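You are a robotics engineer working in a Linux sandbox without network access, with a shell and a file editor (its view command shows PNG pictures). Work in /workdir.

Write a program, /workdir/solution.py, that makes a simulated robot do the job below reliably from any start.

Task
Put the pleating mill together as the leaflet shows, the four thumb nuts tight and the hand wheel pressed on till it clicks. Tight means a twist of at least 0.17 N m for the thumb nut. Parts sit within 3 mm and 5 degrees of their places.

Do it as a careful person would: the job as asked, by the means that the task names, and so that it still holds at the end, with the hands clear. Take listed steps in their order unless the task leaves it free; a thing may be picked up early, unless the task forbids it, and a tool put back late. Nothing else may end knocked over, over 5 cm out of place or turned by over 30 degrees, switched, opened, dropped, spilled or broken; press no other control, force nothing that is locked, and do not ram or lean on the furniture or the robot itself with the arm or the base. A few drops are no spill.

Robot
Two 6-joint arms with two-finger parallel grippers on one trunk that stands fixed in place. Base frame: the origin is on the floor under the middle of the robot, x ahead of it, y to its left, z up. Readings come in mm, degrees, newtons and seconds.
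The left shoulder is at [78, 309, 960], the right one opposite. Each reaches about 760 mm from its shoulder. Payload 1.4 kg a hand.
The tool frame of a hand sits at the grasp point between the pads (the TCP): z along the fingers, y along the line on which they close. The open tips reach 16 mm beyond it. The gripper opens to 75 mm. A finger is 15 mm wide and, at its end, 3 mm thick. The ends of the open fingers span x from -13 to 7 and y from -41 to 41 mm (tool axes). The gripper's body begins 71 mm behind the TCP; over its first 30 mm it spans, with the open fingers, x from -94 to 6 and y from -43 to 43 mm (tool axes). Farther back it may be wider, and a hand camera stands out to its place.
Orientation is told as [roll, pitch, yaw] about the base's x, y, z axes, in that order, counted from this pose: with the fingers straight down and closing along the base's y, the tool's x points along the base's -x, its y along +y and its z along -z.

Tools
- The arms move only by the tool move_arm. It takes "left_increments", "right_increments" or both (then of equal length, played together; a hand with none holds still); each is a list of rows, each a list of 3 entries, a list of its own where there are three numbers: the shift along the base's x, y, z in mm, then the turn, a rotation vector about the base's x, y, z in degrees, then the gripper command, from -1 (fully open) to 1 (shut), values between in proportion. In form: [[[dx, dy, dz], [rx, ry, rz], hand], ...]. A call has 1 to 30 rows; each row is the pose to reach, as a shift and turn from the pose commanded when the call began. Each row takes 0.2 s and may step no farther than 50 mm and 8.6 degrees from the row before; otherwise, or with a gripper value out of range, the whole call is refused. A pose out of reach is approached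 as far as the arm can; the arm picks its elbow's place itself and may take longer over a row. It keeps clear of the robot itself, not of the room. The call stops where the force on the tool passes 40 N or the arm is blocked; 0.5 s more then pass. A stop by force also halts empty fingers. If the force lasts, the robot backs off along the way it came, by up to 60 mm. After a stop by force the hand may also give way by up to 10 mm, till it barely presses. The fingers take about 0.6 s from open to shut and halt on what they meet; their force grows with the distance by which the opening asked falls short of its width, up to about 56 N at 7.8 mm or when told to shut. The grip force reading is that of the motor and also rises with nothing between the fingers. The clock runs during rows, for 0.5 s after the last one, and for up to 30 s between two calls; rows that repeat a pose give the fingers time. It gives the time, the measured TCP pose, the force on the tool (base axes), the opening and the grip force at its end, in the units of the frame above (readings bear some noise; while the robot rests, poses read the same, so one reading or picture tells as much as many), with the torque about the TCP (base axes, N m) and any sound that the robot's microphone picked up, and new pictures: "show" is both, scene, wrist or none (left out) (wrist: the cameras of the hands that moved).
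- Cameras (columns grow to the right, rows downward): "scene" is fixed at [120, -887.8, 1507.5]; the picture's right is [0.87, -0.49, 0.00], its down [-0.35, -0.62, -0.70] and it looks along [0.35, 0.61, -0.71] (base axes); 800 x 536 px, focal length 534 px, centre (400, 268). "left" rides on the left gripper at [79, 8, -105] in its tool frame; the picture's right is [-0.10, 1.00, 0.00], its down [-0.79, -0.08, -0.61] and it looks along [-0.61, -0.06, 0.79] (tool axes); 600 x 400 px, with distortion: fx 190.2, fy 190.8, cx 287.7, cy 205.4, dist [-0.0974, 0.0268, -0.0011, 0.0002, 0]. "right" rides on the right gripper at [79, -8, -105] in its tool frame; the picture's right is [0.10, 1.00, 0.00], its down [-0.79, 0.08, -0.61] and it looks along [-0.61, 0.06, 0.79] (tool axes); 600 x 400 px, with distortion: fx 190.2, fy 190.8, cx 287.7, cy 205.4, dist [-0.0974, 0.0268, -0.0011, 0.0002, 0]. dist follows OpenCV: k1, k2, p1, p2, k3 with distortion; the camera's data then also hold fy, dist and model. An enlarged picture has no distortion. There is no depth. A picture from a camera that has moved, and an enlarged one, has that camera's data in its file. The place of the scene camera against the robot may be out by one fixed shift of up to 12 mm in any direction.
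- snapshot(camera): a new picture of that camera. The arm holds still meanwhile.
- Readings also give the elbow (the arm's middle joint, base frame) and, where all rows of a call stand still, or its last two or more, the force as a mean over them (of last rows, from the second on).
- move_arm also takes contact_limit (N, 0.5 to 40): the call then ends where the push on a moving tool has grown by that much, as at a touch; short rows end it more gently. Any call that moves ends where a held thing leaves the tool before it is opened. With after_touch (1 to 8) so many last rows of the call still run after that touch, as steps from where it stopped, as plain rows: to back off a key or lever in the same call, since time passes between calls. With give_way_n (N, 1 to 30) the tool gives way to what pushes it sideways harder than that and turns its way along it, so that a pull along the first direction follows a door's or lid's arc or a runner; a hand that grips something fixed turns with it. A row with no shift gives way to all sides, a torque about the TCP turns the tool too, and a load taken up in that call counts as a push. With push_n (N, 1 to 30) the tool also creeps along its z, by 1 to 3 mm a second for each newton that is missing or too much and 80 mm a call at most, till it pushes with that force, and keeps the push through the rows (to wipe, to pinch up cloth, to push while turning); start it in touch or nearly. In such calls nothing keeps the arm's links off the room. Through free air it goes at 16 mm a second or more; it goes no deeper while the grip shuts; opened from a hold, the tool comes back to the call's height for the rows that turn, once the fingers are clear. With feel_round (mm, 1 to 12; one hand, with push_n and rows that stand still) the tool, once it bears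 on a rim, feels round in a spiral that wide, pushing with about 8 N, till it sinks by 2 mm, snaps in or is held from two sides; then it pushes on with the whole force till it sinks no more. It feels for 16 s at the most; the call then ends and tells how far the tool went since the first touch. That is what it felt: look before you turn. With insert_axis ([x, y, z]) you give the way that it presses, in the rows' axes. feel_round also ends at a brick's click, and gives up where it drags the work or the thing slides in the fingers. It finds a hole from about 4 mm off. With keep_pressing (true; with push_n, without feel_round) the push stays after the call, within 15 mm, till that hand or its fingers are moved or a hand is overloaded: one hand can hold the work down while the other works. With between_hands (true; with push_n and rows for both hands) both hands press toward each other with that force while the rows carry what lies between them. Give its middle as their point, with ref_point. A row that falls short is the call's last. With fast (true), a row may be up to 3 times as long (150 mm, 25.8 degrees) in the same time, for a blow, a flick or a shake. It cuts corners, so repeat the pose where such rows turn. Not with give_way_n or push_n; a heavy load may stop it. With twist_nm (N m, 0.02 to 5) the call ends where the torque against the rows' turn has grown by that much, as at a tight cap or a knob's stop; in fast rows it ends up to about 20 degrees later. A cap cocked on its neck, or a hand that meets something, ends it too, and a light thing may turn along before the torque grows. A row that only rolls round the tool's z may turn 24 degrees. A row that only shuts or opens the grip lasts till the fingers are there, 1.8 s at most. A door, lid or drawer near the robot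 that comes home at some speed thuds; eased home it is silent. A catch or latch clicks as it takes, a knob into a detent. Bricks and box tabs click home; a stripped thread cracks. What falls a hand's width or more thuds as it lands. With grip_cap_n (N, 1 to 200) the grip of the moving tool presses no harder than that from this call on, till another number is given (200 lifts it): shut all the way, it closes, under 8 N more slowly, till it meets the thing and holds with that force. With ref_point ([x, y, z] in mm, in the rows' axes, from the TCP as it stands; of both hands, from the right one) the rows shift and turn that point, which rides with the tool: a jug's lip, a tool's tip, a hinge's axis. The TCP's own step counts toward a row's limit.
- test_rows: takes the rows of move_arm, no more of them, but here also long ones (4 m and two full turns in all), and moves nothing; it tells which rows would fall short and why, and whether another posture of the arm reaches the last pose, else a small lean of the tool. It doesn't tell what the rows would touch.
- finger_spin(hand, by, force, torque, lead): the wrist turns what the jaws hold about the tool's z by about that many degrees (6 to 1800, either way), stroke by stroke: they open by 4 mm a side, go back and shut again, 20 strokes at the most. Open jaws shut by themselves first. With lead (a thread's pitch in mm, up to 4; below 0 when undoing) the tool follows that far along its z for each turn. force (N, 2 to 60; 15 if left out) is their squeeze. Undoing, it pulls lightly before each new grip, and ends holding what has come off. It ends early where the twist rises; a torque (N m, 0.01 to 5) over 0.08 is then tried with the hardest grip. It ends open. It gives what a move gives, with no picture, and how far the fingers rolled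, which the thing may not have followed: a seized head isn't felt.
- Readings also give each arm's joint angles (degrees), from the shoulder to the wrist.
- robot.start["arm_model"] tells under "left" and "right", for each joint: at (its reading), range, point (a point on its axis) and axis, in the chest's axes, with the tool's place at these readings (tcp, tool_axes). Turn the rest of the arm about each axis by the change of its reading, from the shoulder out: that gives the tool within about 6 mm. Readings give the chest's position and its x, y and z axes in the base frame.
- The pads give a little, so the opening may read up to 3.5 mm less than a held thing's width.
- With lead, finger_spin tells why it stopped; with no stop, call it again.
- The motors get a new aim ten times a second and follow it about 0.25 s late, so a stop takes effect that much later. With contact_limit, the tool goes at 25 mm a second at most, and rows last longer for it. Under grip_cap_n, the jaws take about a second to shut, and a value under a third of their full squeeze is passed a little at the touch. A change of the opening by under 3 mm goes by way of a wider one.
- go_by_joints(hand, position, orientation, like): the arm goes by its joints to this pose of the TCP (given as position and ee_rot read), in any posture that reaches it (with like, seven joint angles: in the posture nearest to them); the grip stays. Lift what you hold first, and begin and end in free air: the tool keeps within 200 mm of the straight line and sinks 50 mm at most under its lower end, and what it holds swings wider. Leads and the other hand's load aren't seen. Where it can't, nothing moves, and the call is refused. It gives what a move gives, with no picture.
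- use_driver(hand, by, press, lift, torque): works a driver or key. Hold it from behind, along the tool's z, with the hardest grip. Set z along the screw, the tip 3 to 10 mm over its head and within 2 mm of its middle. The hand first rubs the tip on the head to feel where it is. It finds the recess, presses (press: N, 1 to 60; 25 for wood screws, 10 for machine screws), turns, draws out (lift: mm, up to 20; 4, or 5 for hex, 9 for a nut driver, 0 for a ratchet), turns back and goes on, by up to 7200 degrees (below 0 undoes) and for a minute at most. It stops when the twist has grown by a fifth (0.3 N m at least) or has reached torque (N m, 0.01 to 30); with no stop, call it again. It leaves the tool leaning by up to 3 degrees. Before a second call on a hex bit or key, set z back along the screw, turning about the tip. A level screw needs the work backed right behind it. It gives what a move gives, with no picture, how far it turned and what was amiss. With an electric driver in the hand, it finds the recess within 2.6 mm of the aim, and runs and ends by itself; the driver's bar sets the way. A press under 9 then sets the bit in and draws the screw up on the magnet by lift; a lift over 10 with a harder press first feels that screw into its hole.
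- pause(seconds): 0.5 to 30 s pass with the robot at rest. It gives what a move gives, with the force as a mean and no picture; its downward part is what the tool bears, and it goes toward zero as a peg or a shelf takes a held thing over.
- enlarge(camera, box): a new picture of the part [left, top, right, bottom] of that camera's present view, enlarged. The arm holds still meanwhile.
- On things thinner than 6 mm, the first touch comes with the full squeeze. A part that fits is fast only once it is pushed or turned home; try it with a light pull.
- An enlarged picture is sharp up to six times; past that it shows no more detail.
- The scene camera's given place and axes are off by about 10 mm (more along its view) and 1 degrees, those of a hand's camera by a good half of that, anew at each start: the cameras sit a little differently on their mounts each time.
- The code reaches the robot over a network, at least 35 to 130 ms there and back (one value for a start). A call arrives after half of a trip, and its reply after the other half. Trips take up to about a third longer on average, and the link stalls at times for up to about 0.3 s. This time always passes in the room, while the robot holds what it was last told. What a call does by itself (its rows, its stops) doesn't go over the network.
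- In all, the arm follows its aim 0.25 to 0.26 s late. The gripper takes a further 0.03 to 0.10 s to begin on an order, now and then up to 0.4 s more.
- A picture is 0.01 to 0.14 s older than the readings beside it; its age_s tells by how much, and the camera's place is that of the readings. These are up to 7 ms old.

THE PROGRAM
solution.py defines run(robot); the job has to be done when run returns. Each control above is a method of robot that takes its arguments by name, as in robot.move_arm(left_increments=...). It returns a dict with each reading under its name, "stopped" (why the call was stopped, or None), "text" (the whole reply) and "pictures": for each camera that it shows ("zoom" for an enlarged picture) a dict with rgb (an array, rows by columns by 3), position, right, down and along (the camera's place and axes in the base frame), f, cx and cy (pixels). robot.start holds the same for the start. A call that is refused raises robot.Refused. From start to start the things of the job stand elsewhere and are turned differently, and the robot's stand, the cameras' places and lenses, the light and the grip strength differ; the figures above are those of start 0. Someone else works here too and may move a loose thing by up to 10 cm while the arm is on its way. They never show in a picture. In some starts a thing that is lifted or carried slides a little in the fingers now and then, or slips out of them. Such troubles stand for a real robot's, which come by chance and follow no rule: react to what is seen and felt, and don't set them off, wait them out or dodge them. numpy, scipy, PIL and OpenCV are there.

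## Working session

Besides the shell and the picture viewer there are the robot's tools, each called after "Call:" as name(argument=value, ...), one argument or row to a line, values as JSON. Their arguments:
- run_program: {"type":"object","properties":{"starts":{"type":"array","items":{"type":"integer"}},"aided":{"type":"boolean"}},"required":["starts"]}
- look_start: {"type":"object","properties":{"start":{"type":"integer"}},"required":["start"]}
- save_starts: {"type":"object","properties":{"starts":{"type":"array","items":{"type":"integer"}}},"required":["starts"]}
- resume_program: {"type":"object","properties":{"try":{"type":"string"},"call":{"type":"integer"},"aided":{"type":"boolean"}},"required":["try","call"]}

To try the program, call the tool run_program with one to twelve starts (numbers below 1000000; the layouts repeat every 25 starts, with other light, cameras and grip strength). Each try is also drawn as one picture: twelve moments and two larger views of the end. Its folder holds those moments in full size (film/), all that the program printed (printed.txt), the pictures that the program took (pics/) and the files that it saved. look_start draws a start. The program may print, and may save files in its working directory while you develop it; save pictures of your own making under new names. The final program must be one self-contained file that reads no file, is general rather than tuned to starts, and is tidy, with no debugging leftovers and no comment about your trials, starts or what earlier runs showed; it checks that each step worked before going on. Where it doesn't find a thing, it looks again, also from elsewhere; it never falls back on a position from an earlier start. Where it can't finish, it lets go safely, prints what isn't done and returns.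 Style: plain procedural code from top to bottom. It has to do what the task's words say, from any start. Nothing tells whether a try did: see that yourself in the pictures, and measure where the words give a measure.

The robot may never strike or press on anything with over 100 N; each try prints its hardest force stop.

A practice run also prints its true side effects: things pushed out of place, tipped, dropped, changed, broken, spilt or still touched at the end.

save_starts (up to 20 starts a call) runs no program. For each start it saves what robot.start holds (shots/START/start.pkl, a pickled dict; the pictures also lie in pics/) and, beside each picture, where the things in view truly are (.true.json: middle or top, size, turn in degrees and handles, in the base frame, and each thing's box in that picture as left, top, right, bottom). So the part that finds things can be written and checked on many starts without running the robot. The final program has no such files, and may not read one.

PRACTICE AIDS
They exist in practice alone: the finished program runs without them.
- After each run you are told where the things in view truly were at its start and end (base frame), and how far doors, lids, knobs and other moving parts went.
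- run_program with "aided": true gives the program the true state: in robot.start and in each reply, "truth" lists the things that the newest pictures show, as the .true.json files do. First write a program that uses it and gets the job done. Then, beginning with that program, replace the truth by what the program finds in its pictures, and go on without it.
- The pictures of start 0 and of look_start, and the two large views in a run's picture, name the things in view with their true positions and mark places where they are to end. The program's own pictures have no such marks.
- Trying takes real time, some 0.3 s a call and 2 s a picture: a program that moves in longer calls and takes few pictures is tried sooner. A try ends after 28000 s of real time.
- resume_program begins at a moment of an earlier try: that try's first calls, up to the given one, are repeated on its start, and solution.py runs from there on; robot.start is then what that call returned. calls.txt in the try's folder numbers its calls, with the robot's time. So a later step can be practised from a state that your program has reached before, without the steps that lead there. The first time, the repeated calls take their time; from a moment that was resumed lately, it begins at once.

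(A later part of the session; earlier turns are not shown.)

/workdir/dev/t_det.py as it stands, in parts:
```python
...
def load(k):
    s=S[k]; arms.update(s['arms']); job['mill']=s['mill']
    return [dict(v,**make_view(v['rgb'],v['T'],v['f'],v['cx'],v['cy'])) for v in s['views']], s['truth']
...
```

```bash
cd /workdir; ls runs | tail -12; for s in 86 61; do echo == $s; grep -v ' down \| mill \| held ' runs/032_start$s/say.txt | sed -n '/MARK tray/,$p' | cut -c1-190 | head -50; done
```

```text
030_start50
030_start52
030_start59
030_start61
031_start50
031_start54
031_start55
031_start61
032_start50
032_start61
032_start75
032_start86
== 86
 134 c75 v38 MARK tray
 134 c75 v38 PLAN tray right True 16.42 2.60 [23.7  -0.51 31.62] [(array([ 498.09, -246.12,  750.62]), 24, 38), (array([ 611.21, -132.03,  778.56]), 32, 57)] [22.6  7.6]
 157 c79 v39 recheck tray [ 2.23 -0.3  -0.27 -0.17  0.02 -0.15] 0.53 [0.58 0.96 0.91]
 160 c81 v40 recheck tray [ 0.14 -1.57 -0.31 -0.22 -0.07 -0.06] 0.41 [0.44 0.87 0.94]
 166 c84 v40 at grasp [-0.43  0.22 -0.6  -0.31 -0.23  0.23] [-0.3, -0.2, 3.3]
 167 c85 v40 shut 1.90 53.30
 169 c86 v40 lifted [-1.14 -0.2  26.46]
 182 c94 v45 line up [-2.91  1.94  0.6  -0.25  0.44  0.31] 3.57
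 193 c100 v45 opened [2.25 0.16 5.28]
 196 c104 v47 SITS tray [-0.2  -0.17  0.13  0.16 -0.49  0.21] 0.59 153
 196 c104 v47 RESULT True
== 61
 142 c75 v38 MARK tray
 142 c75 v38 PLAN tray right True 16.48 2.60 [23.7   0.53 32.04] [(array([ 498.54, -246.84,  750.98]), 20, 42), (array([ 617.71, -130.91,  773.17]), 24, 11)] [22.6  7.6]
 164 c79 v39 recheck tray [ 2.27  0.16 -0.56 -0.13  0.07 -0.26] 0.53 [0.67 1.   0.79]
 167 c81 v40 recheck tray [-0.11 -2.63 -0.31 -0.22  0.22 -0.35] 0.37 [0.54 0.94 0.68]
 173 c84 v40 at grasp [ 0.07  0.81 -1.13  0.16 -0.02  0.05] [0.0, 0.2, 1.5]
 174 c85 v40 shut 1.60 53.10
 176 c86 v40 lifted [-1.55 -0.19 27.05]
 191 c95 v45 line up [-3.08  0.78  0.6  -0.18  0.06 -0.11] 3.29
 200 c100 v45 opened [4.39 0.58 0.21]
 204 c104 v47 SITS tray [ 7.97 -1.47  5.35  0.03  0.56 -1.06] 0.64 180
 211 c108 v47 again [-0.97 -4.56 -2.27  0.52 -0.04  0.  ] 1.80
 212 c110 v48 drift 2.71
 217 c116 v52 line up [-0.2   2.96 -3.81  0.27  0.52  0.  ] 3.03
 232 c123 v54 lay 1.50 [4.35 0.23 0.74] [2.0, 0.5, 0.9]
 235 c126 v56 lay 2.50 [0.29 0.11 3.54] [4.5, 0.0, 2.1]
 239 c129 v58 lay 3.50 [-1.16  0.03  4.68] [0.7, -1.0, 1.4]
 242 c132 v60 lay 5 [-1.84 -0.06  5.36] [5.2, -0.8, 0.9]
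 246 c134 v61 peek [33.01 -2.78  9.22]
 248 c136 v62 peek [-0.44 -3.06 -8.41]
 251 c138 v62 opened [-0.23 -0.01 -0.35]
 254 c142 v64 SITS tray [ 2.02 -3.28  5.68 -5.38 -5.17  0.45] 0.67 149
 266 c148 v64 again [-0.84 -5.92 -4.38  0.65 -0.8  -0.21] 0.00
 267 c151 v66 ASIDE
 283 c156 v67 opened [-0.24  0.48 -0.99]
 285 c157 v67 forget tray [ 495.92 -449.17  725.57]
 292 c163 v69 candidate tray [ 626.44 -106.64  719.76] 0.28
 292 c164 v70 confirm tray [ 629.91 -113.36  719.96] (0, 0, 1) -0.22 0.33 [0.6  0.09 0.26]
 292 c164 v70 PLAN tray right False 31.14 2.60 [ 23.7  -14.48  28.07] [(array([ 650.33, -127.07,  747.72]), 36, 16), (array([ 467.08, -451.88,  748.07]), 32, 45)] [24.6 14.6]
 332 c167 v71 recheck tray [-12.15   0.74   2.83  -0.01   0.     0.9 ] 0.27 [0.27 0.85 1.  ]
 342 c172 v72 recheck tray [-5.59 -7.73  0.3   0.04 -0.01 -5.82] 0.16 [0.22 0.51 0.87]
 342 c172 v72 forget tray [ 617.76 -112.57  722.79]
 348 c175 v73 candidate tray [ 622.43 -131.79  747.6 ] 0.18
 348 c176 v74 confirm tray [ 615.18 -129.62  720.12] (0, 0, 1) -4.34 0.20 [0.62 0.2  1.  ]
 359 c179 v75 candidate tray [ 604.64 -131.02  730.99] 0.40
 359 c180 v76 confirm tray [ 601.11 -131.25  731.33] (0, 0, 1) 179.64 0.57 [0.54 0.45 1.  ]
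 359 c180 v76 PLAN tray right False 28.69 2.60 [23.7  -7.51 21.13] [(array([ 622.12, -137.77,  752.47]), 28, 11), (array([ 465.28, -458.61,  741.13]), 28, 51)] [24.6 14.6]
 393 c189 v78 at grasp [-4.48 -2.81 -2.7   0.05 -0.94 -0.09] [-1.4, -0.9, 0.6]
 394 c190 v78 shut 15.10 53.20
 395 c191 v78 opened [-1.43  1.22 -1.09]
 398 c192 v78 PLAN tray right True 20.37 2.60 [23.7   9.52 28.07] [(array([ 638.57, -125.4 ,  765.29]), 33, 9), (array([ 609.78, -121.88,  777.02]), 40, 74)] [22.6 10.6]
 408 c195 v79 recheck tray [ 7.72 -5.54 -1.66  0.2   0.14  8.27] 0.16 [0.2  0.65 0.82]
 408 c195 v79 forget tray [ 615.21 -117.33  736.49]
 560 c246 v93 candidate tray [556.13 305.95 747.45] 0.20
 560 c247 v94 confirm tray [553.77 306.11 747.47] (0, 1, 0) 131.48 0.04 [0.05 0.81 0.63]
 560 c247 v94 candidate tray [372.51 300.96 741.31] 0.19
 560 c248 v95 confirm tray [367.22 300.47 741.32] (0, 0, -1) 139.83 0.16 [0.29 1.   0.56]
 560 c248 v95 RESULT False
```

```bash
cd /workdir; cat src/f_calibration.py | sed -n 1,200p; cat dev/show.py dev/t_plan.py
```

```text
# ---------------------------------------------------------------- pictures

def camera_mount(hand, errors=None):
    """The camera's pose in the tool's frame."""
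    return nudged(np.eye(4), (arms[hand]['errors'] if errors is None else errors)[10:16]) @ arms[hand]['mount']


def refresh(view):
    """Places a view by the present calibration."""
    tool = true_pose(view['by'], view['joints'])
    view.update(tool=tool, T=tool @ camera_mount(view['by']), hand=finger_things(tool, view['opening']) + [(GRIPPER_BODY, tool)])
    return view


def enlarged(hand, box):
    reply = job['robot'].enlarge(camera=hand, box=[int(round(edge)) for edge in box])
    job['last'] = reply  # dev
    picture, arm = reply['pictures']['zoom'], arms[hand]
    view = make_view(picture['rgb'], None, picture['f'], picture['cx'], picture['cy'])
    drift = distance(picture_pose(picture) @ inv(arm['mount']), chain(hand, arm['read'])[0])[0]
    view.update(by=hand, joints=arm['read'], opening=opening_of(hand), drift=drift)
    return refresh(view)


def steady_view(hand, box):
    view = enlarged(hand, box)
    if view['drift'] > 2.5:
        say('drift', view['drift'])  # dev
        wait(0.8)
        view = enlarged(hand, box)
    return view


def look(hand, points, margin=6):
    """An enlarged picture from the hand's camera that shows these points."""
    lens = arms[hand]['lens']
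    c = apply(inv(tool_pose(hand) @ camera_mount(hand)), points)
    xy = np.clip(c[:, :2] / np.maximum(c[:, 2:], 5), -1.5, 1.5)
    r2 = np.sum(xy ** 2, 1, keepdims=True)
    pixels = xy * (1 + lens['dist'][0] * r2 + lens['dist'][1] * r2 ** 2) * lens['f'] + [lens['cx'], lens['cy']]
    size = np.array(lens['rgb'].shape[1::-1], float)
    half = size / 2 * np.clip(np.max((np.ptp(pixels, axis=0) + 2 * margin) / size), 1 / 6, 0.62)
    middle = np.clip((pixels.min(0) + pixels.max(0)) / 2, half, size - half)
    return steady_view(hand, np.r_[middle - half, middle + half])


def look_wide(hand):
    """The part of the camera's view that lies before the finger tips."""
    lens = arms[hand]['lens']
    return steady_view(hand, np.array([-0.79, -1, 0.79, 0.05]) * lens['f'] + [lens['cx'], lens['cy']] * 2)


def colour_mask(view, colour):
    """How much each pixel is of this colour, with the table taken as grey."""
    if 'hsv' not in view:
        rgb = cv2.GaussianBlur(view['rgb'].astype(np.float32), (0, 0), 0.8) + 2
        few = rgb[::6, ::6].reshape(-1, 3)
        plain = few[(np.ptp(few, axis=1) < 0.27 * few.max(1)) & (few.max(1) > 75)]
        view['hsv'] = cv2.cvtColor(rgb / np.float32(np.median(plain, 0) if len(plain) > 50 else 150), cv2.COLOR_RGB2HSV)
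    hue, saturation, value = view['hsv'].transpose(2, 0, 1)
    if colour in HUES:
        middle, spread, least = HUES[colour]
        return np.clip(1.5 - np.abs(wrap(hue - middle)) / spread, 0, 1) * np.clip((saturation - least) / 0.12 + 0.5, 0, 1)
    low, high = GREYS[colour]
    level = np.clip(np.minimum(value - low, high - value) / 0.1 + 0.5, 0, 1)
    return level * np.clip(((0.33 if colour == 'black' else 0.2) - saturation) / 0.1 + 0.5, 0, 1)


HUES = {'red': (357, 13, 0.35), 'wood': (25, 11, 0.28), 'gold': (42, 13, 0.38), 'green': (140, 28, 0.3), 'blue': (220, 22, 0.4)}
GREYS = {'black': (-1, 0.56), 'grey': (0.45, 9), 'white': (1.1, 9)}


def mask_view(view, mask):
    """The view with a mask in place of its picture."""
    plain = make_view(np.dstack([mask * 255] * 3).astype(np.uint8), view['T'], view['f'], view['cx'], view['cy'])
    return dict(plain, hand=view['hand'])


def peaks_on_plane(view, mask, height, radius, least, count):
    """The places at this height round which the mask is densest."""
    xs, ys = np.arange(240, 800, 2.0), np.arange(-800, 560, 2.0)
    points = grid(xs, ys, [height])
    pixels = project(view, points)
    inside = in_picture(view, pixels, 0) & ((points - view['T'][:3, 3]) @ view['T'][:3, 2] > 20)
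    plane = sample(mask.astype(np.float32), pixels.reshape(len(xs), len(ys), 2)) * inside.reshape(len(xs), len(ys))
    plane = cv2.GaussianBlur(plane, (0, 0), radius / 3)
    tops = np.flatnonzero((plane >= cv2.dilate(plane, np.ones((int(radius) | 1,) * 2))) & (plane > least))
    return points[tops[np.argsort(-plane.ravel()[tops])[:count]]]


def best_match(view, shape, poses, moves, others=(), slack=2):
    """Of the poses, each shifted by each of the moves, the one that matches best, and its score."""
    scores = np.array([match_poses(view, shape, T, moves, others, slack) for T in poses])
    k, m = np.unravel_index(scores.argmax(), scores.shape)
    return shifted(poses[k], moves[m]), scores[k, m]


# ---------------------------------------------------------------- calibration

USUAL_ERRORS = np.r_[-0.4, -0.4, 0.6, 0, 0, 0, 0.04, -0.02, 0.4, 0.1, 0.6, np.zeros(8)]
ERROR_SPREAD = np.r_[0.7, 0.6, 0.6, 3.5, 3, 3, 0.03, 0.05, 0.2, 0.4, 0.6, 0.3, 0.4, 0.12, 0.12, 0.15, 3, 2, 2]


def fit_camera_mount(views):
    """How the camera sits against its given place, from pictures of the fingers at several openings."""
    views = [dict(view, T=arms[view['by']]['mount'], hand=[]) for view in views]
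    shapes = [finger_outline(view['opening']) for view in views]
    T = np.eye(4)
    for reach, step, slack in ((16, 1.6, 4), (3, 0.6, 1)):
        moves = grid(*[span(reach, step)] * 3)
        scores = sum(match_poses(view, shape, T, moves, slack=slack, limit=40) for view, shape in zip(views, shapes))
        T = shifted(T, moves[scores.argmax()])
    T, share, _ = fit_shape(views, shapes, T, [8, 8, 8, 0.5, 0.5, 0.5], reaches=(8, 6, 5, 5, 4, 4, 3, 3, 2.5, 2, 2, 2))
    return offset(T, np.eye(4)), share


def find_base(view, guesses, yaws):
    """The base near one of the guessed places, in a view that may be some degrees off."""
    red = cv2.morphologyEx(colour_mask(view, 'red'), cv2.MORPH_CLOSE, np.ones((9, 9)))
    red = mask_view(view, cv2.morphologyEx(red, cv2.MORPH_OPEN, np.ones((13, 13))))
    shape = SHAPES['base']
    rim = dict(shape, edges=shape['edges'][shape['edges'][:, 2] < -1])
    best, score = None, 0
    for p in guesses:
        T, _ = best_match(red, rim, [pose(p, rz(yaw)) for yaw in yaws], grid(span(42, 3.5), span(42, 3.5), [0]), slack=5)
        T = fit_shape([red], rim, T, [20, 20, 20, 4, 4, 5], reaches=(20, 15, 12, 10, 8, 6, 4))[0]
        for reaches in ((14, 12, 10, 8, 6, 4, 3, 3, 2, 2), (6, 5, 4, 3, 3, 2, 2)):
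            fitted, share, count = fit_shape([view], shape, T, [20, 20, 20, 5, 5, 5], reaches=reaches)
            if share * min(count / 330, 1) > score:
                best, score = fitted, share * min(count / 330, 1)
        if score > 0.55:
            break
    return best, score


def red_places(view):
    return list(peaks_on_plane(view, colour_mask(view, 'red'), BASE_TOP, 60, 0.3, 3))


def calibrate():
    """The errors of both arms and the mill's place that best explain all sightings of the base."""
    hands = [hand for hand in HANDS if any(sighting[0] == hand for sighting in job['sightings'])]
    spread = np.concatenate([[200, 200, 50]] + [ERROR_SPREAD for _ in hands])
    place = [*job['mill'][:2, 3], yaw_of(job['mill'])]
    prior = np.concatenate([place] + [USUAL_ERRORS + np.r_[np.zeros(10), arms[hand]['mount error'], 0, 0, 0] for hand in hands])

    def misses(x):
        mill, rows = pose([x[0], x[1], BASE_TOP], rz(x[2])), []
        for hand, errors in zip(hands, x[3:].reshape(-1, 19)):
            mount, shift = camera_mount(hand, errors), shift_of(hand, errors)
            rows += [offset(mill, shifted(chain(hand, bent(hand, q, errors))[0], shift) @ mount @ seen) / np.repeat([0.6, 0.14], 3)
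                     for by, q, seen in job['sightings'] if by == hand]
        return np.r_[np.ravel(rows), (x - prior) / spread]

    start = np.concatenate([place] + [arms[hand]['errors'] for hand in hands])
    result = least_squares(misses, start, x_scale=spread, loss='soft_l1', f_scale=2.5, ftol=1e-4, max_nfev=15)
    job['mill'] = pose([result.x[0], result.x[1], BASE_TOP], rz(result.x[2]))
    for hand, errors in zip(hands, result.x[3:].reshape(-1, 19)):
        arms[hand].update(errors=errors, shift=shift_of(hand, errors))
    job['misses'] = result.fun[:-len(start)].reshape(-1, 6)  # dev


def note_sighting(view, T):
    job['sightings'].append((view['by'], view['joints'], inv(view['T']) @ T))
    calibrate()


def viewpoints(hand, target, ranges, tilts=(0, 12, 24, 36)):
    """Tool poses well within reach from which the target lies before the finger tips, at one of these ranges."""
    poses = []
    for yaw, tilt, side, reach in grid([-60, -30, 0, 30, 60], tilts, [-18, 0, 18], ranges):
        R = rz(bearing(hand, target)) @ rx(side) @ ry(-tilt) @ rz(yaw) @ DOWN
        poses.append(pose(target - R @ (arms[hand]['mount'][:3, 3] + ry(-17) @ [0, 0, reach]), R))
    poses = np.array(poses)
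    return poses[(room_to_move(hand, poses) > 22) & (poses[:, 2, 3] > BASE_TOP + POST_TOP + 60)]


def calibrate_arm(hand, wanted):
    """Looks at the base from postures that differ as much as they can."""
    used, good = [], 0
    while good < wanted and len(used) < 2 * wanted:
        poses = viewpoints(hand, job['mill'][:3, 3], (285, 340))
        joints = joints_for(hand, poses)[0]
        if used:
            k = np.argmax(np.min([norm((joints - q) * [2, 1, 1, 1, 1, 0.5]) for q in used], 0))
        else:
            k = np.argmin(norm(joints - np.median(joints, 0)))
        used.append(joints[k])
        move(hand, [poses[k]], opening=FULL_OPENING)
        wait(0.5)
        view = look(hand, apply(job['mill'], SHAPES['base']['corners']), 6 if good > 1 else 22)
        T, share = find_base(view, [job['mill'][:3, 3]] + red_places(view), yaw_of(job['mill']) + span(9, 3))
        say('sighting', hand, share, offset(job['mill'], T))  # dev
        if share > 0.42:
            note_sighting(view, T)
            good += 1
    return good >= 3
"""python dev/show.py RUN n n n ... [raw] : views with the last fits drawn (v numbers as in say.txt, i.e. 1-based)"""
exec(open('/workdir/dev/dv.py').read())
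d=glob.glob('/workdir/runs/%s*'%sys.argv[1])[0]; L=load_run(d); ims=[]
for a in sys.argv[2:]:
    if not a.isdigit(): continue
    v=get_view(L,int(a)-1); last={}
    for name,T,s,T0 in v.get('fits',[]): last[name]=T
    img=draw(v,[] if 'raw' in sys.argv else [(SHAPES[k],T) for k,T in last.items()],sc=2)
    cv2.putText(img,a,(8,40),0,1.3,(255,0,0),3); ims.append(img)
n=len(ims); save(ims,1 if n==1 else 2 if n<=4 else 3,W=(1000,660) if n==1 else (660,440) if n<=4 else (480,320))
exec(open('dev/dv.py').read())
import json,os
def say(*a): pass
NAME={'die spring':'spring','slotted cheek':'cheek','catch tray':'tray'}
MILL={0:(555.5,-180),1:(505.5,-180),2:(505.5,-180),3:(505.5,-80),4:(505.5,20),5:(505.5,-130),6:(505.5,-80),7:(505.5,-80),8:(505.5,-80),9:(505.5,-80),10:(505.5,-80),11:(555.5,-130)}
NUTS={0:[(671,-104),(726,-379),(362,-248),(399,-163)],1:[(439,-327),(386,-261),(446,-97),(364,-317)]}
def truth_of(layout):
    T={}
    for c in ['scene','left','right']:
        for t in json.load(open(f'shots/{layout}/pics/000_{c}.true.json'))['things']: T[(t['name'],tuple(t['centre']))]=t
    return list(T.values())
STEPS=[('cheek',(0,43,0)),('cheek',(0,-43,0)),('steel roller',(0,0,23.7)),('brass roller',(0,0,49.1)),('feed block',(-44,0,0)),('side guide',(-44,23,36)),('side guide',(-44,-23,36)),('tray',(47.4,0,0)),('pressure bar',(0,43,58)),('pressure bar',(0,-43,58))]+[('spring',(x,y,70)) for x,y in POSTS]+[('top plate',(0,0,90))]+[('thumb nut',(x,y,94.4)) for x,y in POSTS]+[('hand wheel',(0,-66,23.7))]
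def setup(k,mill=None):
    for h in HANDS: arms[h]={'errors':np.zeros(19),'shift':np.zeros(3),'held':None}
    job['mill']=pose([*(mill or MILL[k]),BASE_TOP]); job['things']=[{'kind':'base','T':job['mill'],'state':'fixed'}]
    for t in truth_of(k):
        kind=NAME.get(t['name'],t['name'])
        if kind=='steel roller':
            T=pose([*t['centre'][:2],TABLE],rz(t['yaw']-5))
            job['things']+=[{'kind':'rack','T':T,'state':'fixed'}]+[{'kind':n,'T':T@pose(p),'state':'loose'} for n,p in ON_RACK.items()]
        elif kind not in ON_RACK:
            job['things'].append({'kind':kind,'T':pose([*t['centre'][:2],TABLE],rz(t['yaw']+90)),'state':'loose'})
    for p in NUTS.get(k,[]): job['things'].append({'kind':'thumb nut','T':pose([*p,TABLE]),'state':'loose'})
    job['table']=table_map()
def show(kind,p,t):
    s=''
    for T,o in zip(p['tools'],p['openings']):
        s+=' | %s tilt%2.0f lean%3.0f yaw%4.0f room%3.0f open%2.0f'%(T[:3,3].round().astype(int),tilt_of(T),np.degrees(np.arcsin(T[2,1])),np.degrees(np.arctan2(-T[0,1],T[1,1])),room_to_move(p['hand'],T),o)
    print('%-12s %s %s c%4.1f w%2.0f g%s'%(kind,'DIR' if 'place' in p else 'rel',p['hand'][0],p['cost'],p['width'],p['grasp'][:3,3].round().astype(int)),s,'%.0fs'%t,flush=True)
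if len(sys.argv)>1:
  for k in map(int,sys.argv[1:]):
    setup(k); print('layout',k,MILL[k])
    for kind,p in STEPS:
        if not things_of(kind,'loose'): continue
        for _ in range(3):
            t=time.time(); plan=plan_step(kind,pose(p))
            if plan is None:
                print(kind,'NO PLAN',[(x['T'][:2,3],yaw_of(x['T'])) for x in things_of(kind,'loose')]); things_of(kind,'loose')[0].update(T=job['mill']@pose(p),state='placed'); break
            if os.environ.get('ALL') or kind=='tray' or plan['cost']>22 or plan.get('askew'): show(kind,plan,time.time()-t)
            if kind=='tray' and 'place' in plan: print('   pitch',turn_of(plan['place']))
            th=plan['thing']
            if 'place' in plan: th.update(T=job['mill']@pose(p),state='placed'); break
            th.update(T=plan['tools'][1]@inv(plan['grasp']),relays=th.get('relays',0)+1)
```

```bash
cd /workdir; python dev/show.py 032_start86 45 46 47 raw; cp pics/m.png pics/m1.png; python dev/show.py 032_start61 54 58 61 62 63 64; ls start0/pics runs/032_start86 runs/032_start86/film
```

```text
runs/032_start86:
calls.txt
film
film.png
log.pkl
pics
printed.txt
say.txt
solution.py

runs/032_start86/film:
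00_0s.png
01_13s.png
02_32s.png
03_47s.png
04_61s.png
05_77s.png
06_100s.png
07_113s.png
08_130s.png
09_160s.png
10_189s.png
11_204s.png

start0/pics:
000_left.json
000_left.png
000_right.json
000_right.png
000_scene.json
000_scene.png
```

View /workdir/pics/m1.png

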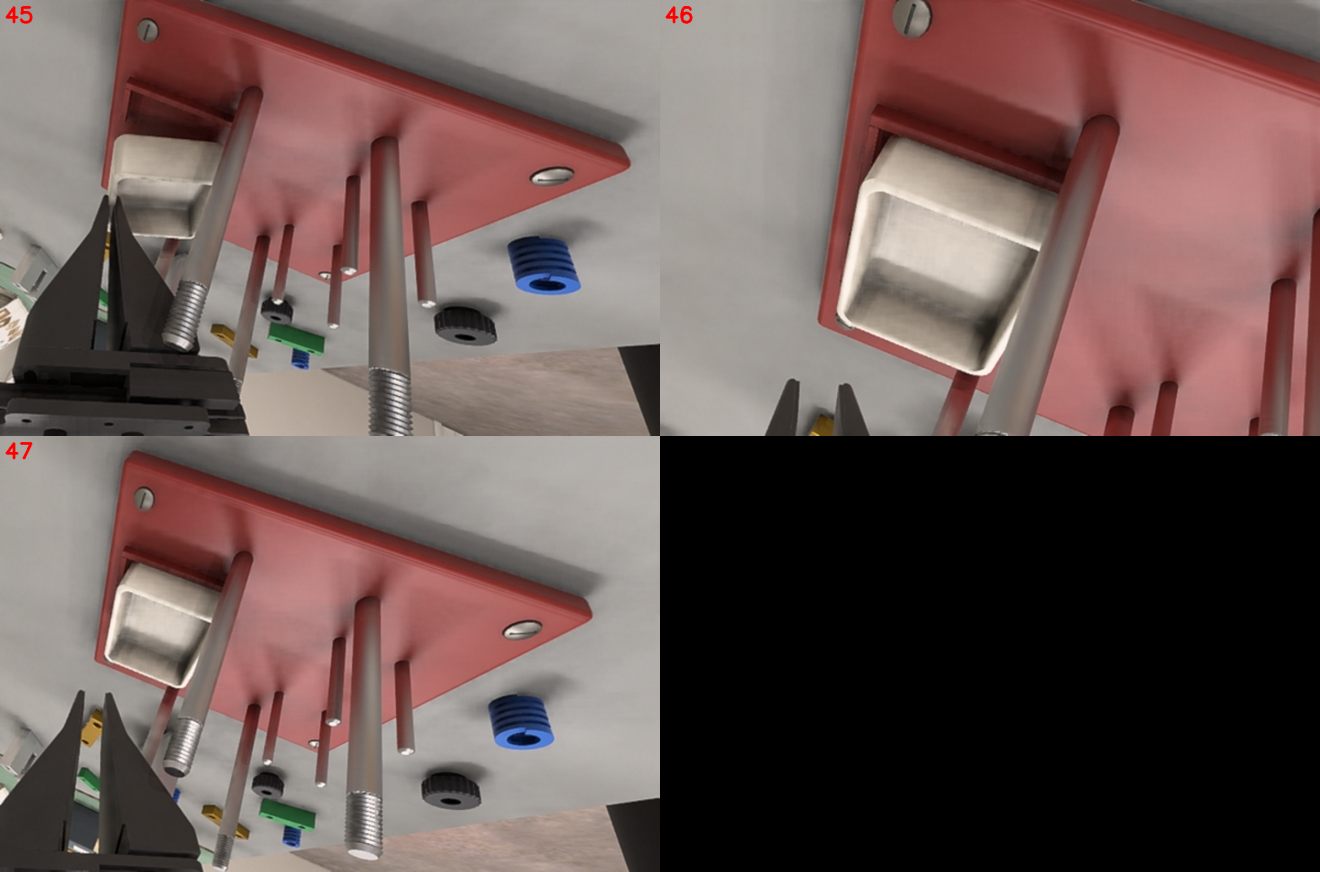

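View /workdir/pics/m.png

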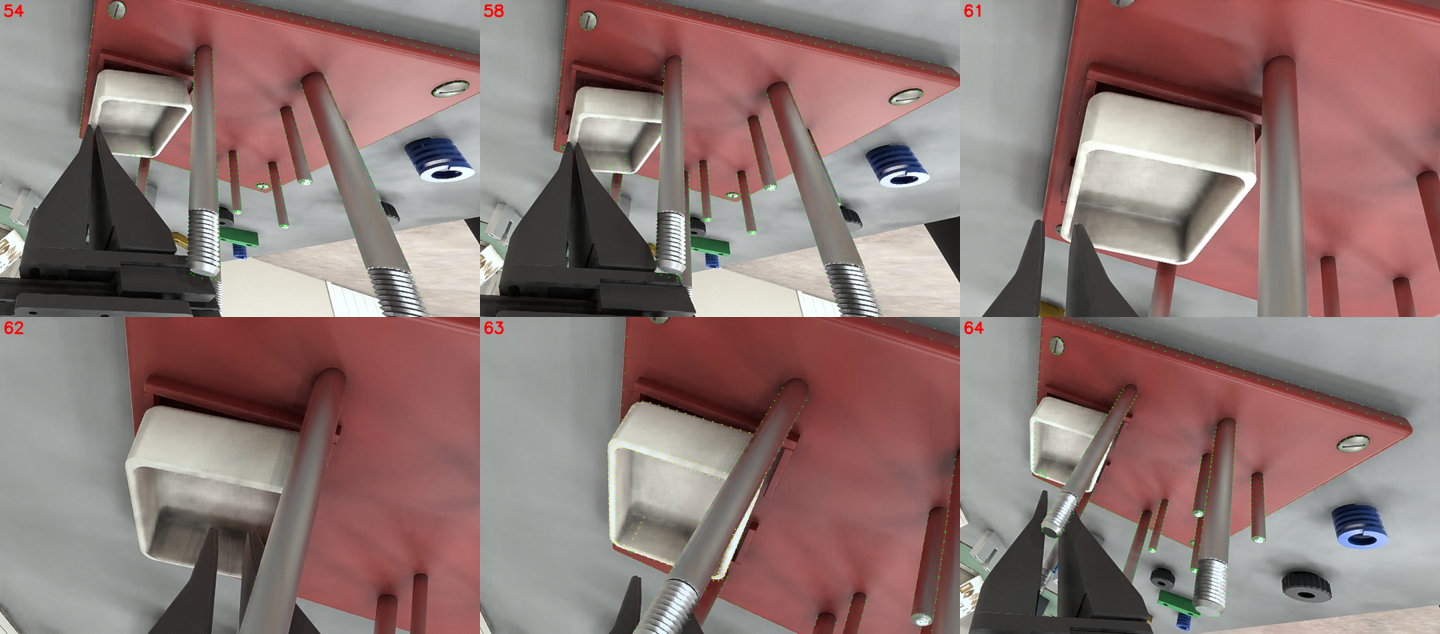

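```bash
cd /workdir; cat > /tmp/a.py <<'E'
import pickle,sys,numpy as np
np.set_printoptions(precision=1,suppress=True,linewidth=200)
L=pickle.load(open('/workdir/runs/%s/log.pkl'%sys.argv[1],'rb'))
for n in range(int(sys.argv[2]),int(sys.argv[3])):
    name,k,r,text=L['calls'][n-L.get('first',0)]
    if name=='enlarge': continue
    rows=k.get('right_increments') or k.get('left_increments'); h='left' if 'left_increments' in k else 'right'
    print(n+1,name,h[0],len(rows or []),np.array(rows[-1][0]) if rows else '',np.array(rows[-1][1]) if rows else '',round(rows[-1][2],2) if rows else '','->',np.array(r[h+'_position']),np.array(r[h+'_ee_rot']),np.array(r[h+'_force']),r[h+'_grip_width'],r.get('stopped'))
    if len(sys.argv)>4: print('    ',text[:300].replace('\n',' | '))
E
cp /tmp/a.py dev/t_calls.py; python dev/t_calls.py 032_start61 116 140; python dev/t_calls.py 032_start61 132 133 1;  python dev/t_calls.py 032_start86 94 102
```

```text
117 move_arm r 8 [-1.1 -2.8  4.1] [-0.3 -0.5 -0.1] 1.0 -> [ 629.5 -119.2  804.4] [-23.9 -19.2 100.4] [ 2.5  1.1 -1.3] 1.6 None
118 move_arm r 8 [-0.7 -0.8 -0.6] [ 0.   0.1 -0.3] 1.0 -> [ 628.  -121.1  804.1] [-23.7 -19.2 100.1] [ 4.5  1.3 -0.5] 1.6 None
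119 move_arm r 8 [ 0.3  0.4 -0.2] [ 0.  -0.  -0.1] 1.0 -> [ 628.6 -120.4  802.8] [-23.7 -19.2  99.8] [-4.6 -0.7  0.9] 1.6 None
120 move_arm r 16 [ -1.6   4.9 -12.2] [ 0.  -0.1  0.1] 1.0 -> [ 629.8 -118.6  793.6] [-24.  -19.3 100. ] [-11.4  -3.    1. ] 1.6 None
121 move_arm r 10 [-13.1  -4.1  -2.6] [0.1 2.4 0. ] 1.0 -> [ 626.9 -118.   795.4] [-24.2 -20.   99.5] [2.  0.5 0.9] 1.6 None
124 move_arm r 10 [-10.1   3.   -5.3] [-0.1  2.2  0.3] 1.0 -> [ 622.9 -117.5  797.2] [-23.4 -20.3  99.4] [4.5 0.  2.1] 1.6 None
127 move_arm r 10 [-9.   0.3 -4.7] [-0.2  2.3 -0.1] 1.0 -> [ 621.  -116.9  797.3] [-22.9 -20.4  99.7] [ 0.7 -1.   1.4] 1.6 None
130 move_arm r 10 [-13.4   0.1  -6.9] [-0.   3.5 -0.3] 1.0 -> [ 620.  -116.2  796.5] [-22.  -20.4  99.5] [ 5.2 -0.8  0.9] 1.6 None
133 move_arm r 1 [0 0 0] [0 0 0] 0.74 -> [ 629.6 -119.2  805.4] [-24.4 -19.6 100.1] [-1.6 -0.1  1.4] 9.2 None
135 move_arm r 9 [ 5.8  0.2 15.4] [-0.  0. -0.] 0.74 -> [ 595.4 -119.2  788.8] [-24.9 -20.   99.8] [-0.8 -0.7  0. ] 9.4 None
137 move_arm r 2 [ 9.1 -1.1  6.7] [  1.2 -11.9  -0.5] 0.74 -> [ 604.6 -118.5  797. ] [-37.5 -18.7 103.5] [ 6.6  1.  -0.9] 9.4 None
138 move_arm r 3 [-0. -0. -0.] [-0.  0.  0.] 0.74 -> [ 604.4 -118.5  796.6] [-37.4 -18.7 103.5] [ 3.6  1.  -0.4] 9.4 None
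139 move_arm r 9 [-5.2  0.3 36.7] [ 0.  0. -0.] 0.74 -> [ 590.2 -119.6  824.1] [-35.3 -18.4 103.2] [ 2.9  1.  -3.8] 9.3 None
140 pause r 0    -> [ 590.3 -119.9  823.7] [-35.3 -18.4 103.2] [ 0.1  0.6 -1.6] 9.3 None
133 move_arm r 1 [0 0 0] [0 0 0] 0.74 -> [ 629.6 -119.2  805.4] [-24.4 -19.6 100.1] [-1.6 -0.1  1.4] 9.2 None
     t: 245.5 | left_position: [329.2, 399.5, 960.4] | left_ee_rot: [1.7, -3.6, 9.1] | left_force: [1.3, 0.3, 0.0] | left_mean force: [0.55, -0.05, -0.08] | left_wrist_torque: [-0.01, 0.02, 0.02] | left_grip_width: 75.0 | left_grasp_force: 0.0 | left_joint angles: [-18.3, 9.3, 0.0, 98.5, 68.4, 91.1, -9.2] | left_elbow: [1
95 move_arm r 8 [ 2.6 -2.5  0.9] [ 0.3 -0.5 -0.2] 1.0 -> [ 621.6 -121.4  808.3] [-32.5 -20.9 104.7] [2.  1.1 0.3] 1.9 None
96 move_arm r 8 [-1.2 -0.1 -0.1] [-0.1  0.1  0.1] 1.0 -> [ 619.4 -120.6  808.4] [-32.5 -20.7 105.2] [-0.4 -1.1  0.2] 1.9 None
97 move_arm r 8 [ 0.3 -0.4 -0.1] [ 0.   0.1 -0.1] 1.0 -> [ 619.4 -121.8  807. ] [-32.5 -20.7 104.8] [-0.1  0.6  0.9] 1.9 None
98 move_arm r 5 [ 0.9  0.2 -9.4] [0.1 0.1 0.1] 1.0 -> [ 620.5 -121.9  800.2] [-32.3 -21.3 104.9] [-2.8 -1.1  0.4] 1.9 None
99 move_arm r 1 [0 0 0] [0 0 0] 0.73 -> [ 621.9 -121.6  800.9] [-32.6 -21.3 105.1] [-0.6 -0.4  1. ] 9.7 None
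100 move_arm r 3 [3.1 0.4 9.4] [ 0.7 -0.5  0.2] 0.73 -> [ 624.1 -121.5  806.3] [-32.8 -21.3 105.2] [-0.8 -0.2  0.3] 9.7 None
101 move_arm r 8 [-7.4  1.5 30.6] [-0.1  0.2 -0.1] 0.73 -> [ 615.3 -121.3  830.5] [-31.9 -21.4 105. ] [-0.4  0.7  0. ] 9.7 None
102 pause r 0    -> [ 615.3 -121.3  830.5] [-31.9 -21.5 105. ] [-0.2  0.6 -0.2] 9.7 None
```

```bash
cd /workdir; for r in 030_start52 030_start59 031_start54 031_start55 031_start50 031_start61; do echo == $r; grep -v ' down \| mill \| held ' runs/$r/say.txt | sed -n '/MARK tray/,/MARK pressure/p' | cut -c1-190 | grep 'PLAN\|lay\|SITS\|opened' | head -9; done
```

```text
== 030_start52
 674 c407 v148 PLAN tray right False 12.32 55.00 [ 9.4   0.   22.44] [(array([ 591.32, -590.19,  741.19]), 36, 27), (array([367.58, -65.35, 742.44]), 36, 44)] [75. 67.]
 717 c426 v152 opened [ 0.28 -1.29  0.  ]
 720 c427 v152 PLAN tray right True 8.17 55.00 [-19.12   0.    20.46] [(array([360.9 , -59.92, 740.46]), 4, 50), (array([ 565.77, -180.42,  762.83]), 12, 17)] [75. 63.]
 758 c446 v159 lay [ 4.2  -0.69  0.56] [-1.8, -0.3, 2.0]
 761 c447 v159 lay [ 4.95 -0.88  0.82] [-8.8, -1.8, 2.8]
 764 c448 v159 lay [0.49 0.37 1.  ] [-3.9, -0.5, 1.1]
 765 c449 v159 opened [0.3  0.48 1.95]
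 768 c453 v161 SITS tray [-0.96 -0.48  0.46 -0.13  0.28 -0.  ] 0.53 106
== 030_start59
 642 c387 v151 PLAN tray right True 10.26 2.60 [23.7   5.49 26.62] [(array([ 412.19, -518.42,  746.89]), 24, 118), (array([573.07, -75.33, 765.67]), 26, 32)] [22.6 10.6]
 685 c406 v158 lay [ 5.27 -0.04  0.17] [4.8, 1.2, 2.3]
 688 c407 v158 lay [ 5.65 -0.21  0.88] [-0.8, -0.6, 1.0]
 690 c408 v158 lay [ 0.42 -0.71  0.3 ] [-10.4, -4.2, 1.1]
 692 c409 v158 opened [ 4.   -0.39  3.41]
 695 c413 v160 SITS tray [ 1.01 -0.89  0.3  -0.41  0.23 -0.46] 0.51 151
== 031_start54
 449 c278 v116 PLAN tray right False 17.22 55.00 [ 9.4   0.   19.94] [(array([632.62, -75.68, 739.72]), 36, 21), (array([358.08,  12.7 , 739.94]), 36, 52)] [75. 67.]
 476 c288 v120 PLAN tray right False 17.54 55.00 [15.4   0.   22.44] [(array([630.71, -75.8 , 742.68]), 36, 23), (array([352.89,  15.7 , 742.44]), 36, 50)] [75. 67.]
 499 c297 v124 PLAN tray right False 17.53 55.00 [15.4   0.   22.44] [(array([630.64, -76.18, 742.72]), 36, 23), (array([352.89,  15.7 , 742.44]), 36, 50)] [75. 67.]
 523 c306 v128 PLAN tray right False 17.48 55.00 [15.4   0.   22.44] [(array([629.54, -76.21, 742.83]), 36, 24), (array([352.89,  15.7 , 742.44]), 36, 50)] [75. 67.]
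 547 c315 v132 PLAN tray right False 17.52 55.00 [15.4   0.   22.44] [(array([630.44, -76.25, 742.99]), 36, 23), (array([352.89,  15.7 , 742.44]), 36, 50)] [75. 67.]
 570 c324 v136 PLAN tray right False 17.52 55.00 [-15.4    0.    22.44] [(array([630.39, -76.24, 742.36]), 36, 23), (array([350.82,   8.  , 742.44]), 36, 110)] [75. 67.]
 595 c333 v140 PLAN tray right False 17.52 55.00 [15.4   0.   22.44] [(array([630.16, -75.98, 742.26]), 36, 23), (array([352.89,  15.7 , 742.44]), 36, 50)] [75. 67.]
 622 c342 v144 PLAN tray right False 17.53 55.00 [15.4   0.   22.44] [(array([630.62, -76.21, 742.53]), 36, 23), (array([352.89,  15.7 , 742.44]), 36, 50)] [75. 67.]
 647 c351 v148 PLAN tray right False 17.52 55.00 [-15.4    0.    22.44] [(array([630.27, -76.2 , 742.33]), 36, 23), (array([350.82,   8.  , 742.44]), 36, 110)] [75. 67.]
== 031_start55
 704 c390 v152 PLAN tray right True 10.01 2.60 [23.7   6.53 22.04] [(array([ 522.93, -554.05,  740.4 ]), 20, 19), (array([ 573.03, -124.31,  761.16]), 22, 42)] [22.6  7.6]
 750 c412 v161 lay 1.50 [ 2.13 -0.3   0.78] [-0.4, -0.5, 0.3]
 754 c415 v163 lay 2.50 [1.9  0.3  0.58] [6.0, 2.2, 1.2]
 757 c418 v165 lay 3.50 [1.92 0.65 0.5 ] [0.0, -1.7, 2.7]
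 760 c421 v167 lay 5 [1.47 0.95 0.65] [6.4, 0.2, 0.3]
 766 c425 v167 opened [-0.1  0.  -0.1]
 770 c429 v169 SITS tray [-0.65 -0.85  0.45 -0.43  0.1   0.13] 0.56 152
== 031_start50
 588 c348 v132 PLAN tray right True 14.97 2.60 [23.7  10.49 28.63] [(array([ 494.88, -500.06,  748.32]), 28, 49), (array([ 619.74, -172.15,  769.85]), 31, 13)] [22.6  7.6]
 646 c375 v143 lay 1.50 [ 0.84 -0.19 -0.74] [2.0, 0.5, 1.1]
 652 c379 v143 opened [-0.1   0.   -0.33]
 655 c383 v145 SITS tray [10.09 -0.6   3.16 -0.29 -7.18  0.25] 0.65 178
 655 c383 v145 PLAN tray right False 25.72 2.60 [ 23.7  -13.51  26.13] [(array([ 631.49, -194.95,  763.12]), 29, 16), (array([ 434.83, -460.81,  746.13]), 28, 46)] [38.6 14.6]
 682 c392 v147 opened [-2.03  1.74 -0.12]
 685 c393 v147 PLAN tray right False 19.51 2.60 [23.7  -2.48 20.57] [(array([ 639.25, -186.72,  755.12]), 32, 20), (array([ 432.46, -489.7 ,  740.57]), 32, 110)] [22.6 14.6]
== 031_start61
1048 c500 v185 PLAN tray right True 15.02 2.60 [23.7  10.49 28.63] [(array([ 500.37, -257.04,  747.2 ]), 28, 37), (array([ 619.  , -120.88,  769.85]), 31, 16)] [22.6  7.6]
1105 c524 v194 lay 1.50 [ 0.96 -0.16  0.78] [2.6, 0.8, 1.6]
1111 c528 v194 opened [-0.41  0.08 -0.76]
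1115 c532 v196 SITS tray [ 3.38 -1.15  3.32 -0.56 -7.01  0.3 ] 0.63 169
1122 c536 v198 PLAN tray right False 27.97 2.60 [23.7  -7.51 26.13] [(array([ 624.31, -137.98,  763.22]), 28, 21), (array([ 465.28, -458.61,  746.13]), 28, 51)] [38.6 14.6]
1150 c545 v200 opened [-2.22  2.09 -0.2 ]
1153 c546 v200 PLAN tray right False 19.45 2.60 [23.7   3.52 20.57] [(array([ 636.31, -129.87,  758.33]), 32, 21), (array([ 462.42, -469.27,  740.57]), 32, 51)] [22.6 14.6]
1179 c557 v205 PLAN tray right False 25.62 2.60 [23.7  -2.48 23.07] [(array([ 629.96, -132.83,  754.14]), 32, 19), (array([ 463.98, -463.47,  743.07]), 32, 49)] [24.6 14.6]
1233 c573 v209 opened [ 0.27  0.79 -0.13]
```

```bash
cd /workdir; python - <<'E'
import pickle
L=pickle.load(open('runs/032_start61/log.pkl','rb'))
for n in (129,132,134):
    print(n+1,[p for p in L['calls'][n][3].split('\n') if not p.startswith('left')])
E
grep -v ' down \| mill \| held ' runs/031_start54/say.txt | sed -n '/MARK tray/,/MARK pressure/p' | cut -c1-150 | sed -n '1,14p;48,90p'
```

```text
130 ['t: 242.3', 'right_position: [620.0, -116.2, 796.5]', 'right_ee_rot: [-22.0, -20.4, 99.5]', 'right_force: [5.2, -0.8, 0.9]', 'right_wrist_torque: [0.02, 0.01, 0.05]', 'right_grip_width: 1.6', 'right_grasp_force: 53.1', 'right_joint angles: [17.9, 60.7, 0.0, 58.3, 35.3, 74.7, -74.1]', 'right_elbow: [299.5, -222.3, 1090.8]', "right joints allow a turn about the tool's z of: [190.0, -40.0]", 'chest position: [0.1, -0.0, 960.0]', 'chest axes: [[1.0, 0.0, -0.0001], [0.0, 1.0, 0.0], [0.0001, 0.0, 1.0]]']
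133 ['t: 245.5', 'right_position: [629.6, -119.2, 805.4]', 'right_ee_rot: [-24.4, -19.6, 100.1]', 'right_force: [-1.6, -0.1, 1.4]', 'right_mean force: [-2.9, -1.52, 0.36]', 'right_wrist_torque: [-0.02, -0.09, -0.03]', 'right_grip_width: 9.2', 'right_grasp_force: 0.0', 'right_joint angles: [17.6, 60.4, 0.0, 57.7, 34.4, 75.6, -74.7]', 'right_elbow: [297.5, -227.8, 1088.4]', "right hand out of reach, approached as far as the arm can: row 1 (row 1: the arm can't take that pose from this posture; short by 0.0 mm and 10.0 degrees)", "right joints allow a turn about the tool's z of: [200.0, -40.0]", 'chest position: [-0.0, -0.0, 960.0]', 'chest axes: [[1.0, 0.0, 0.0], [0.0, 1.0, 0.0], [0.0, 0.0, 1.0]]']
135 ['t: 248.3', 'right_position: [595.4, -119.2, 788.8]', 'right_ee_rot: [-24.9, -20.0, 99.8]', 'right_force: [-0.8, -0.7, 0.0]', 'right_wrist_torque: [0.04, 0.03, -0.04]', 'right_grip_width: 9.4', 'right_grasp_force: 0.4', 'right_joint angles: [18.8, 53.1, 0.0, 76.0, 22.4, 76.1, -73.1]', 'right_elbow: [279.2, -225.9, 1119.3]', "right joints allow a turn about the tool's z of: [200.0, -40.0]", 'chest position: [-0.0, -0.0, 960.0]', 'chest axes: [[1.0, 0.0, 0.0], [0.0, 1.0, 0.0], [0.0, 0.0, 1.0]]']
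 449 c278 v116 MARK tray
 449 c278 v116 PLAN tray right False 17.22 55.00 [ 9.4   0.   19.94] [(array([632.62, -75.68, 739.72]), 36, 21), (array([358.08,  12.7 , 739.94]), 36,
 469 c282 v117 recheck tray [ 4.4   2.1  -0.57 -0.01  0.02 -0.01] 0.36 [0.44 1.   0.81]
 471 c284 v118 recheck tray [ 2.12 -2.95 -0.41 -0.04 -0.21 -0.46] 0.19 [0.25 1.   0.76]
 471 c284 v118 forget tray [645.65 -70.74 719.19]
 476 c287 v119 candidate tray [645.92 -72.53 720.28] 0.46
 476 c288 v120 confirm tray [645.71 -72.65 720.18] (0, 0, 1) 11.83 0.42 [0.41 1.   0.97]
 476 c288 v120 PLAN tray right False 17.54 55.00 [15.4   0.   22.44] [(array([630.71, -75.8 , 742.68]), 36, 23), (array([352.89,  15.7 , 742.44]), 36,
 491 c291 v121 recheck tray [ 0.17  1.66 -0.9  -0.01  0.03  0.39] 0.35 [0.42 1.   0.83]
 494 c293 v122 recheck tray [ 1.56 -2.64 -0.58 -0.01 -0.21 -0.43] 0.19 [0.24 1.   0.77]
 494 c293 v122 forget tray [645.54 -70.99 719.29]
 499 c296 v123 candidate tray [649.2  -71.55 741.29] 0.49
 499 c297 v124 confirm tray [645.66 -73.05 720.23] (0, 0, 1) 11.76 0.41 [0.41 1.   0.98]
 499 c297 v124 PLAN tray right False 17.53 55.00 [15.4   0.   22.44] [(array([630.64, -76.18, 742.72]), 36, 23), (array([352.89,  15.7 , 742.44]), 36,
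 647 c350 v147 candidate tray [649.22 -71.7  741.3 ] 0.50
 647 c351 v148 confirm tray [645.27 -73.06 719.83] (0, 0, 1) 11.81 0.43 [0.41 1.   0.97]
 647 c351 v148 PLAN tray right False 17.52 55.00 [-15.4    0.    22.44] [(array([630.27, -76.2 , 742.33]), 36, 23), (array([350.82,   8.  , 742.44]), 
 667 c354 v149 recheck tray [ 0.69  2.3  -0.55 -0.01  0.02  0.51] 0.38 [0.45 1.   0.84]
 670 c356 v150 recheck tray [ 2.72 -3.19 -0.72 -0.08  0.03 -0.52] 0.18 [0.25 1.   0.74]
 670 c356 v150 forget tray [645.46 -70.67 719.27]
 674 c359 v151 candidate tray [649.2  -71.57 741.32] 0.51
 674 c360 v152 confirm tray [645.54 -72.8  720.11] (0, 0, 1) 11.84 0.43 [0.41 1.   0.97]
 674 c360 v152 PLAN tray right False 17.53 55.00 [-15.4    0.    22.44] [(array([630.53, -75.94, 742.61]), 36, 23), (array([350.82,   8.  , 742.44]), 
 691 c363 v153 recheck tray [ 0.47  1.76 -0.66  0.    0.02  0.43] 0.33 [0.4  1.   0.83]
 694 c365 v154 recheck tray [ 0.91 -2.95 -1.08 -0.06 -0.13 -0.33] 0.23 [0.3  1.   0.78]
 700 c368 v154 at grasp [-0.58 -0.3  -0.83  0.02 -0.05 -0.13] [-4.1, -1.0, 3.1]
 701 c369 v154 shut 53.80 50.70
 703 c370 v154 lifted [-2.95 -0.82 23.79]
 713 c375 v156 put [-1.83 -0.6  -0.2  -0.07 -0.47  0.29]
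 714 c376 v156 opened [2.08 1.12 2.16]
 716 c377 v156 PLAN tray left True 13.04 2.60 [ 23.7  -10.49  26.13] [(array([391.46,  -3.06, 746.13]), 28, 125), (array([572.69,   9.75, 765.19]), 30
 733 c380 v157 recheck tray [ 0.88 -2.92  0.07 -0.01  0.01 -0.93] 0.53 [0.58 1.   0.91]
 736 c382 v158 recheck tray [ 0.68  0.4   0.52 -0.2  -0.09  0.6 ] 0.39 [0.5  0.97 0.77]
 742 c385 v158 at grasp [ 0.2   1.55 -0.6  -0.29 -0.11  0.05] [-0.4, 0.4, 0.9]
 743 c386 v158 shut 2.10 51.10
 745 c387 v158 lifted [-0.36  0.56 27.1 ]
 754 c395 v163 line up [-1.43  0.47 -1.28  0.08  0.76 -0.37] 1.45
 768 c402 v165 lay 1.50 [0.51 0.34 0.3 ] [-2.1, 2.5, 1.7]
 774 c406 v165 opened [ 0.1  -0.09  0.3 ]
 777 c410 v167 SITS tray [ 0.87  0.29 -0.1   0.23  0.12  0.54] 0.61 144
 777 c410 v167 MARK pressure bar
```

```bash
cd /workdir; python dev/show.py 031_start54 117 118 120 158; cp pics/m.png pics/m1.png; grep -v ' down \| mill \| held ' runs/032_start75/say.txt | sed -n '/MARK tray/,$p' | cut -c1-150 | sed -n '1,16p'
```

```text
 129 c75 v41 MARK tray
 129 c75 v41 PLAN tray right True 16.95 2.60 [23.7   0.53 32.04] [(array([ 497.91, -489.68,  751.61]), 20, 47), (array([ 619.71, -181.53,  773.17]), 2
 152 c78 v42 recheck tray [-11.99  -7.2   -0.09   0.02   0.     8.53] 0.00 [0.02 1.   0.  ]
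 152 c78 v42 forget tray [ 521.01 -494.61  719.52]
 159 c81 v43 candidate tray [ 536.45 -568.54  719.89] 0.56
 159 c82 v44 confirm tray [ 536.13 -568.63  719.68] (0, 0, 1) 166.36 0.62 [0.63 1.   1.  ]
 159 c82 v44 PLAN tray right True 19.04 2.60 [23.7   9.52 28.07] [(array([ 510.92, -572.33,  747.81]), 32, 14), (array([ 611.81, -172.48,  777.02]), 4
 176 c85 v45 recheck tray [-0.26  2.66  0.37  0.19  0.06  0.21] 0.33 [0.57 1.   0.58]
 179 c87 v46 recheck tray [ 0.12  1.71 -0.88  0.16 -0.08 -0.29] 0.20 [0.38 0.97 0.52]
 179 c87 v46 forget tray [ 535.75 -571.28  720.05]
 186 c90 v47 candidate tray [ 535.2  -569.73  719.87] 0.61
 186 c91 v48 confirm tray [ 534.93 -569.86  719.79] (0, 0, 1) 166.26 0.55 [0.49 1.   1.  ]
 186 c91 v48 PLAN tray right True 18.91 2.60 [23.7   9.52 28.07] [(array([ 509.71, -573.46,  747.92]), 32, 15), (array([ 611.81, -172.48,  777.02]), 4
 203 c94 v49 recheck tray [-1.53  0.37 -0.18  0.19 -0.02  0.24] 0.32 [0.59 1.   0.55]
 206 c96 v50 recheck tray [ 1.09  2.16 -0.47  0.23 -0.04 -0.42] 0.23 [0.42 0.98 0.54]
 206 c96 v50 forget tray [ 536.32 -570.58  719.61]
```

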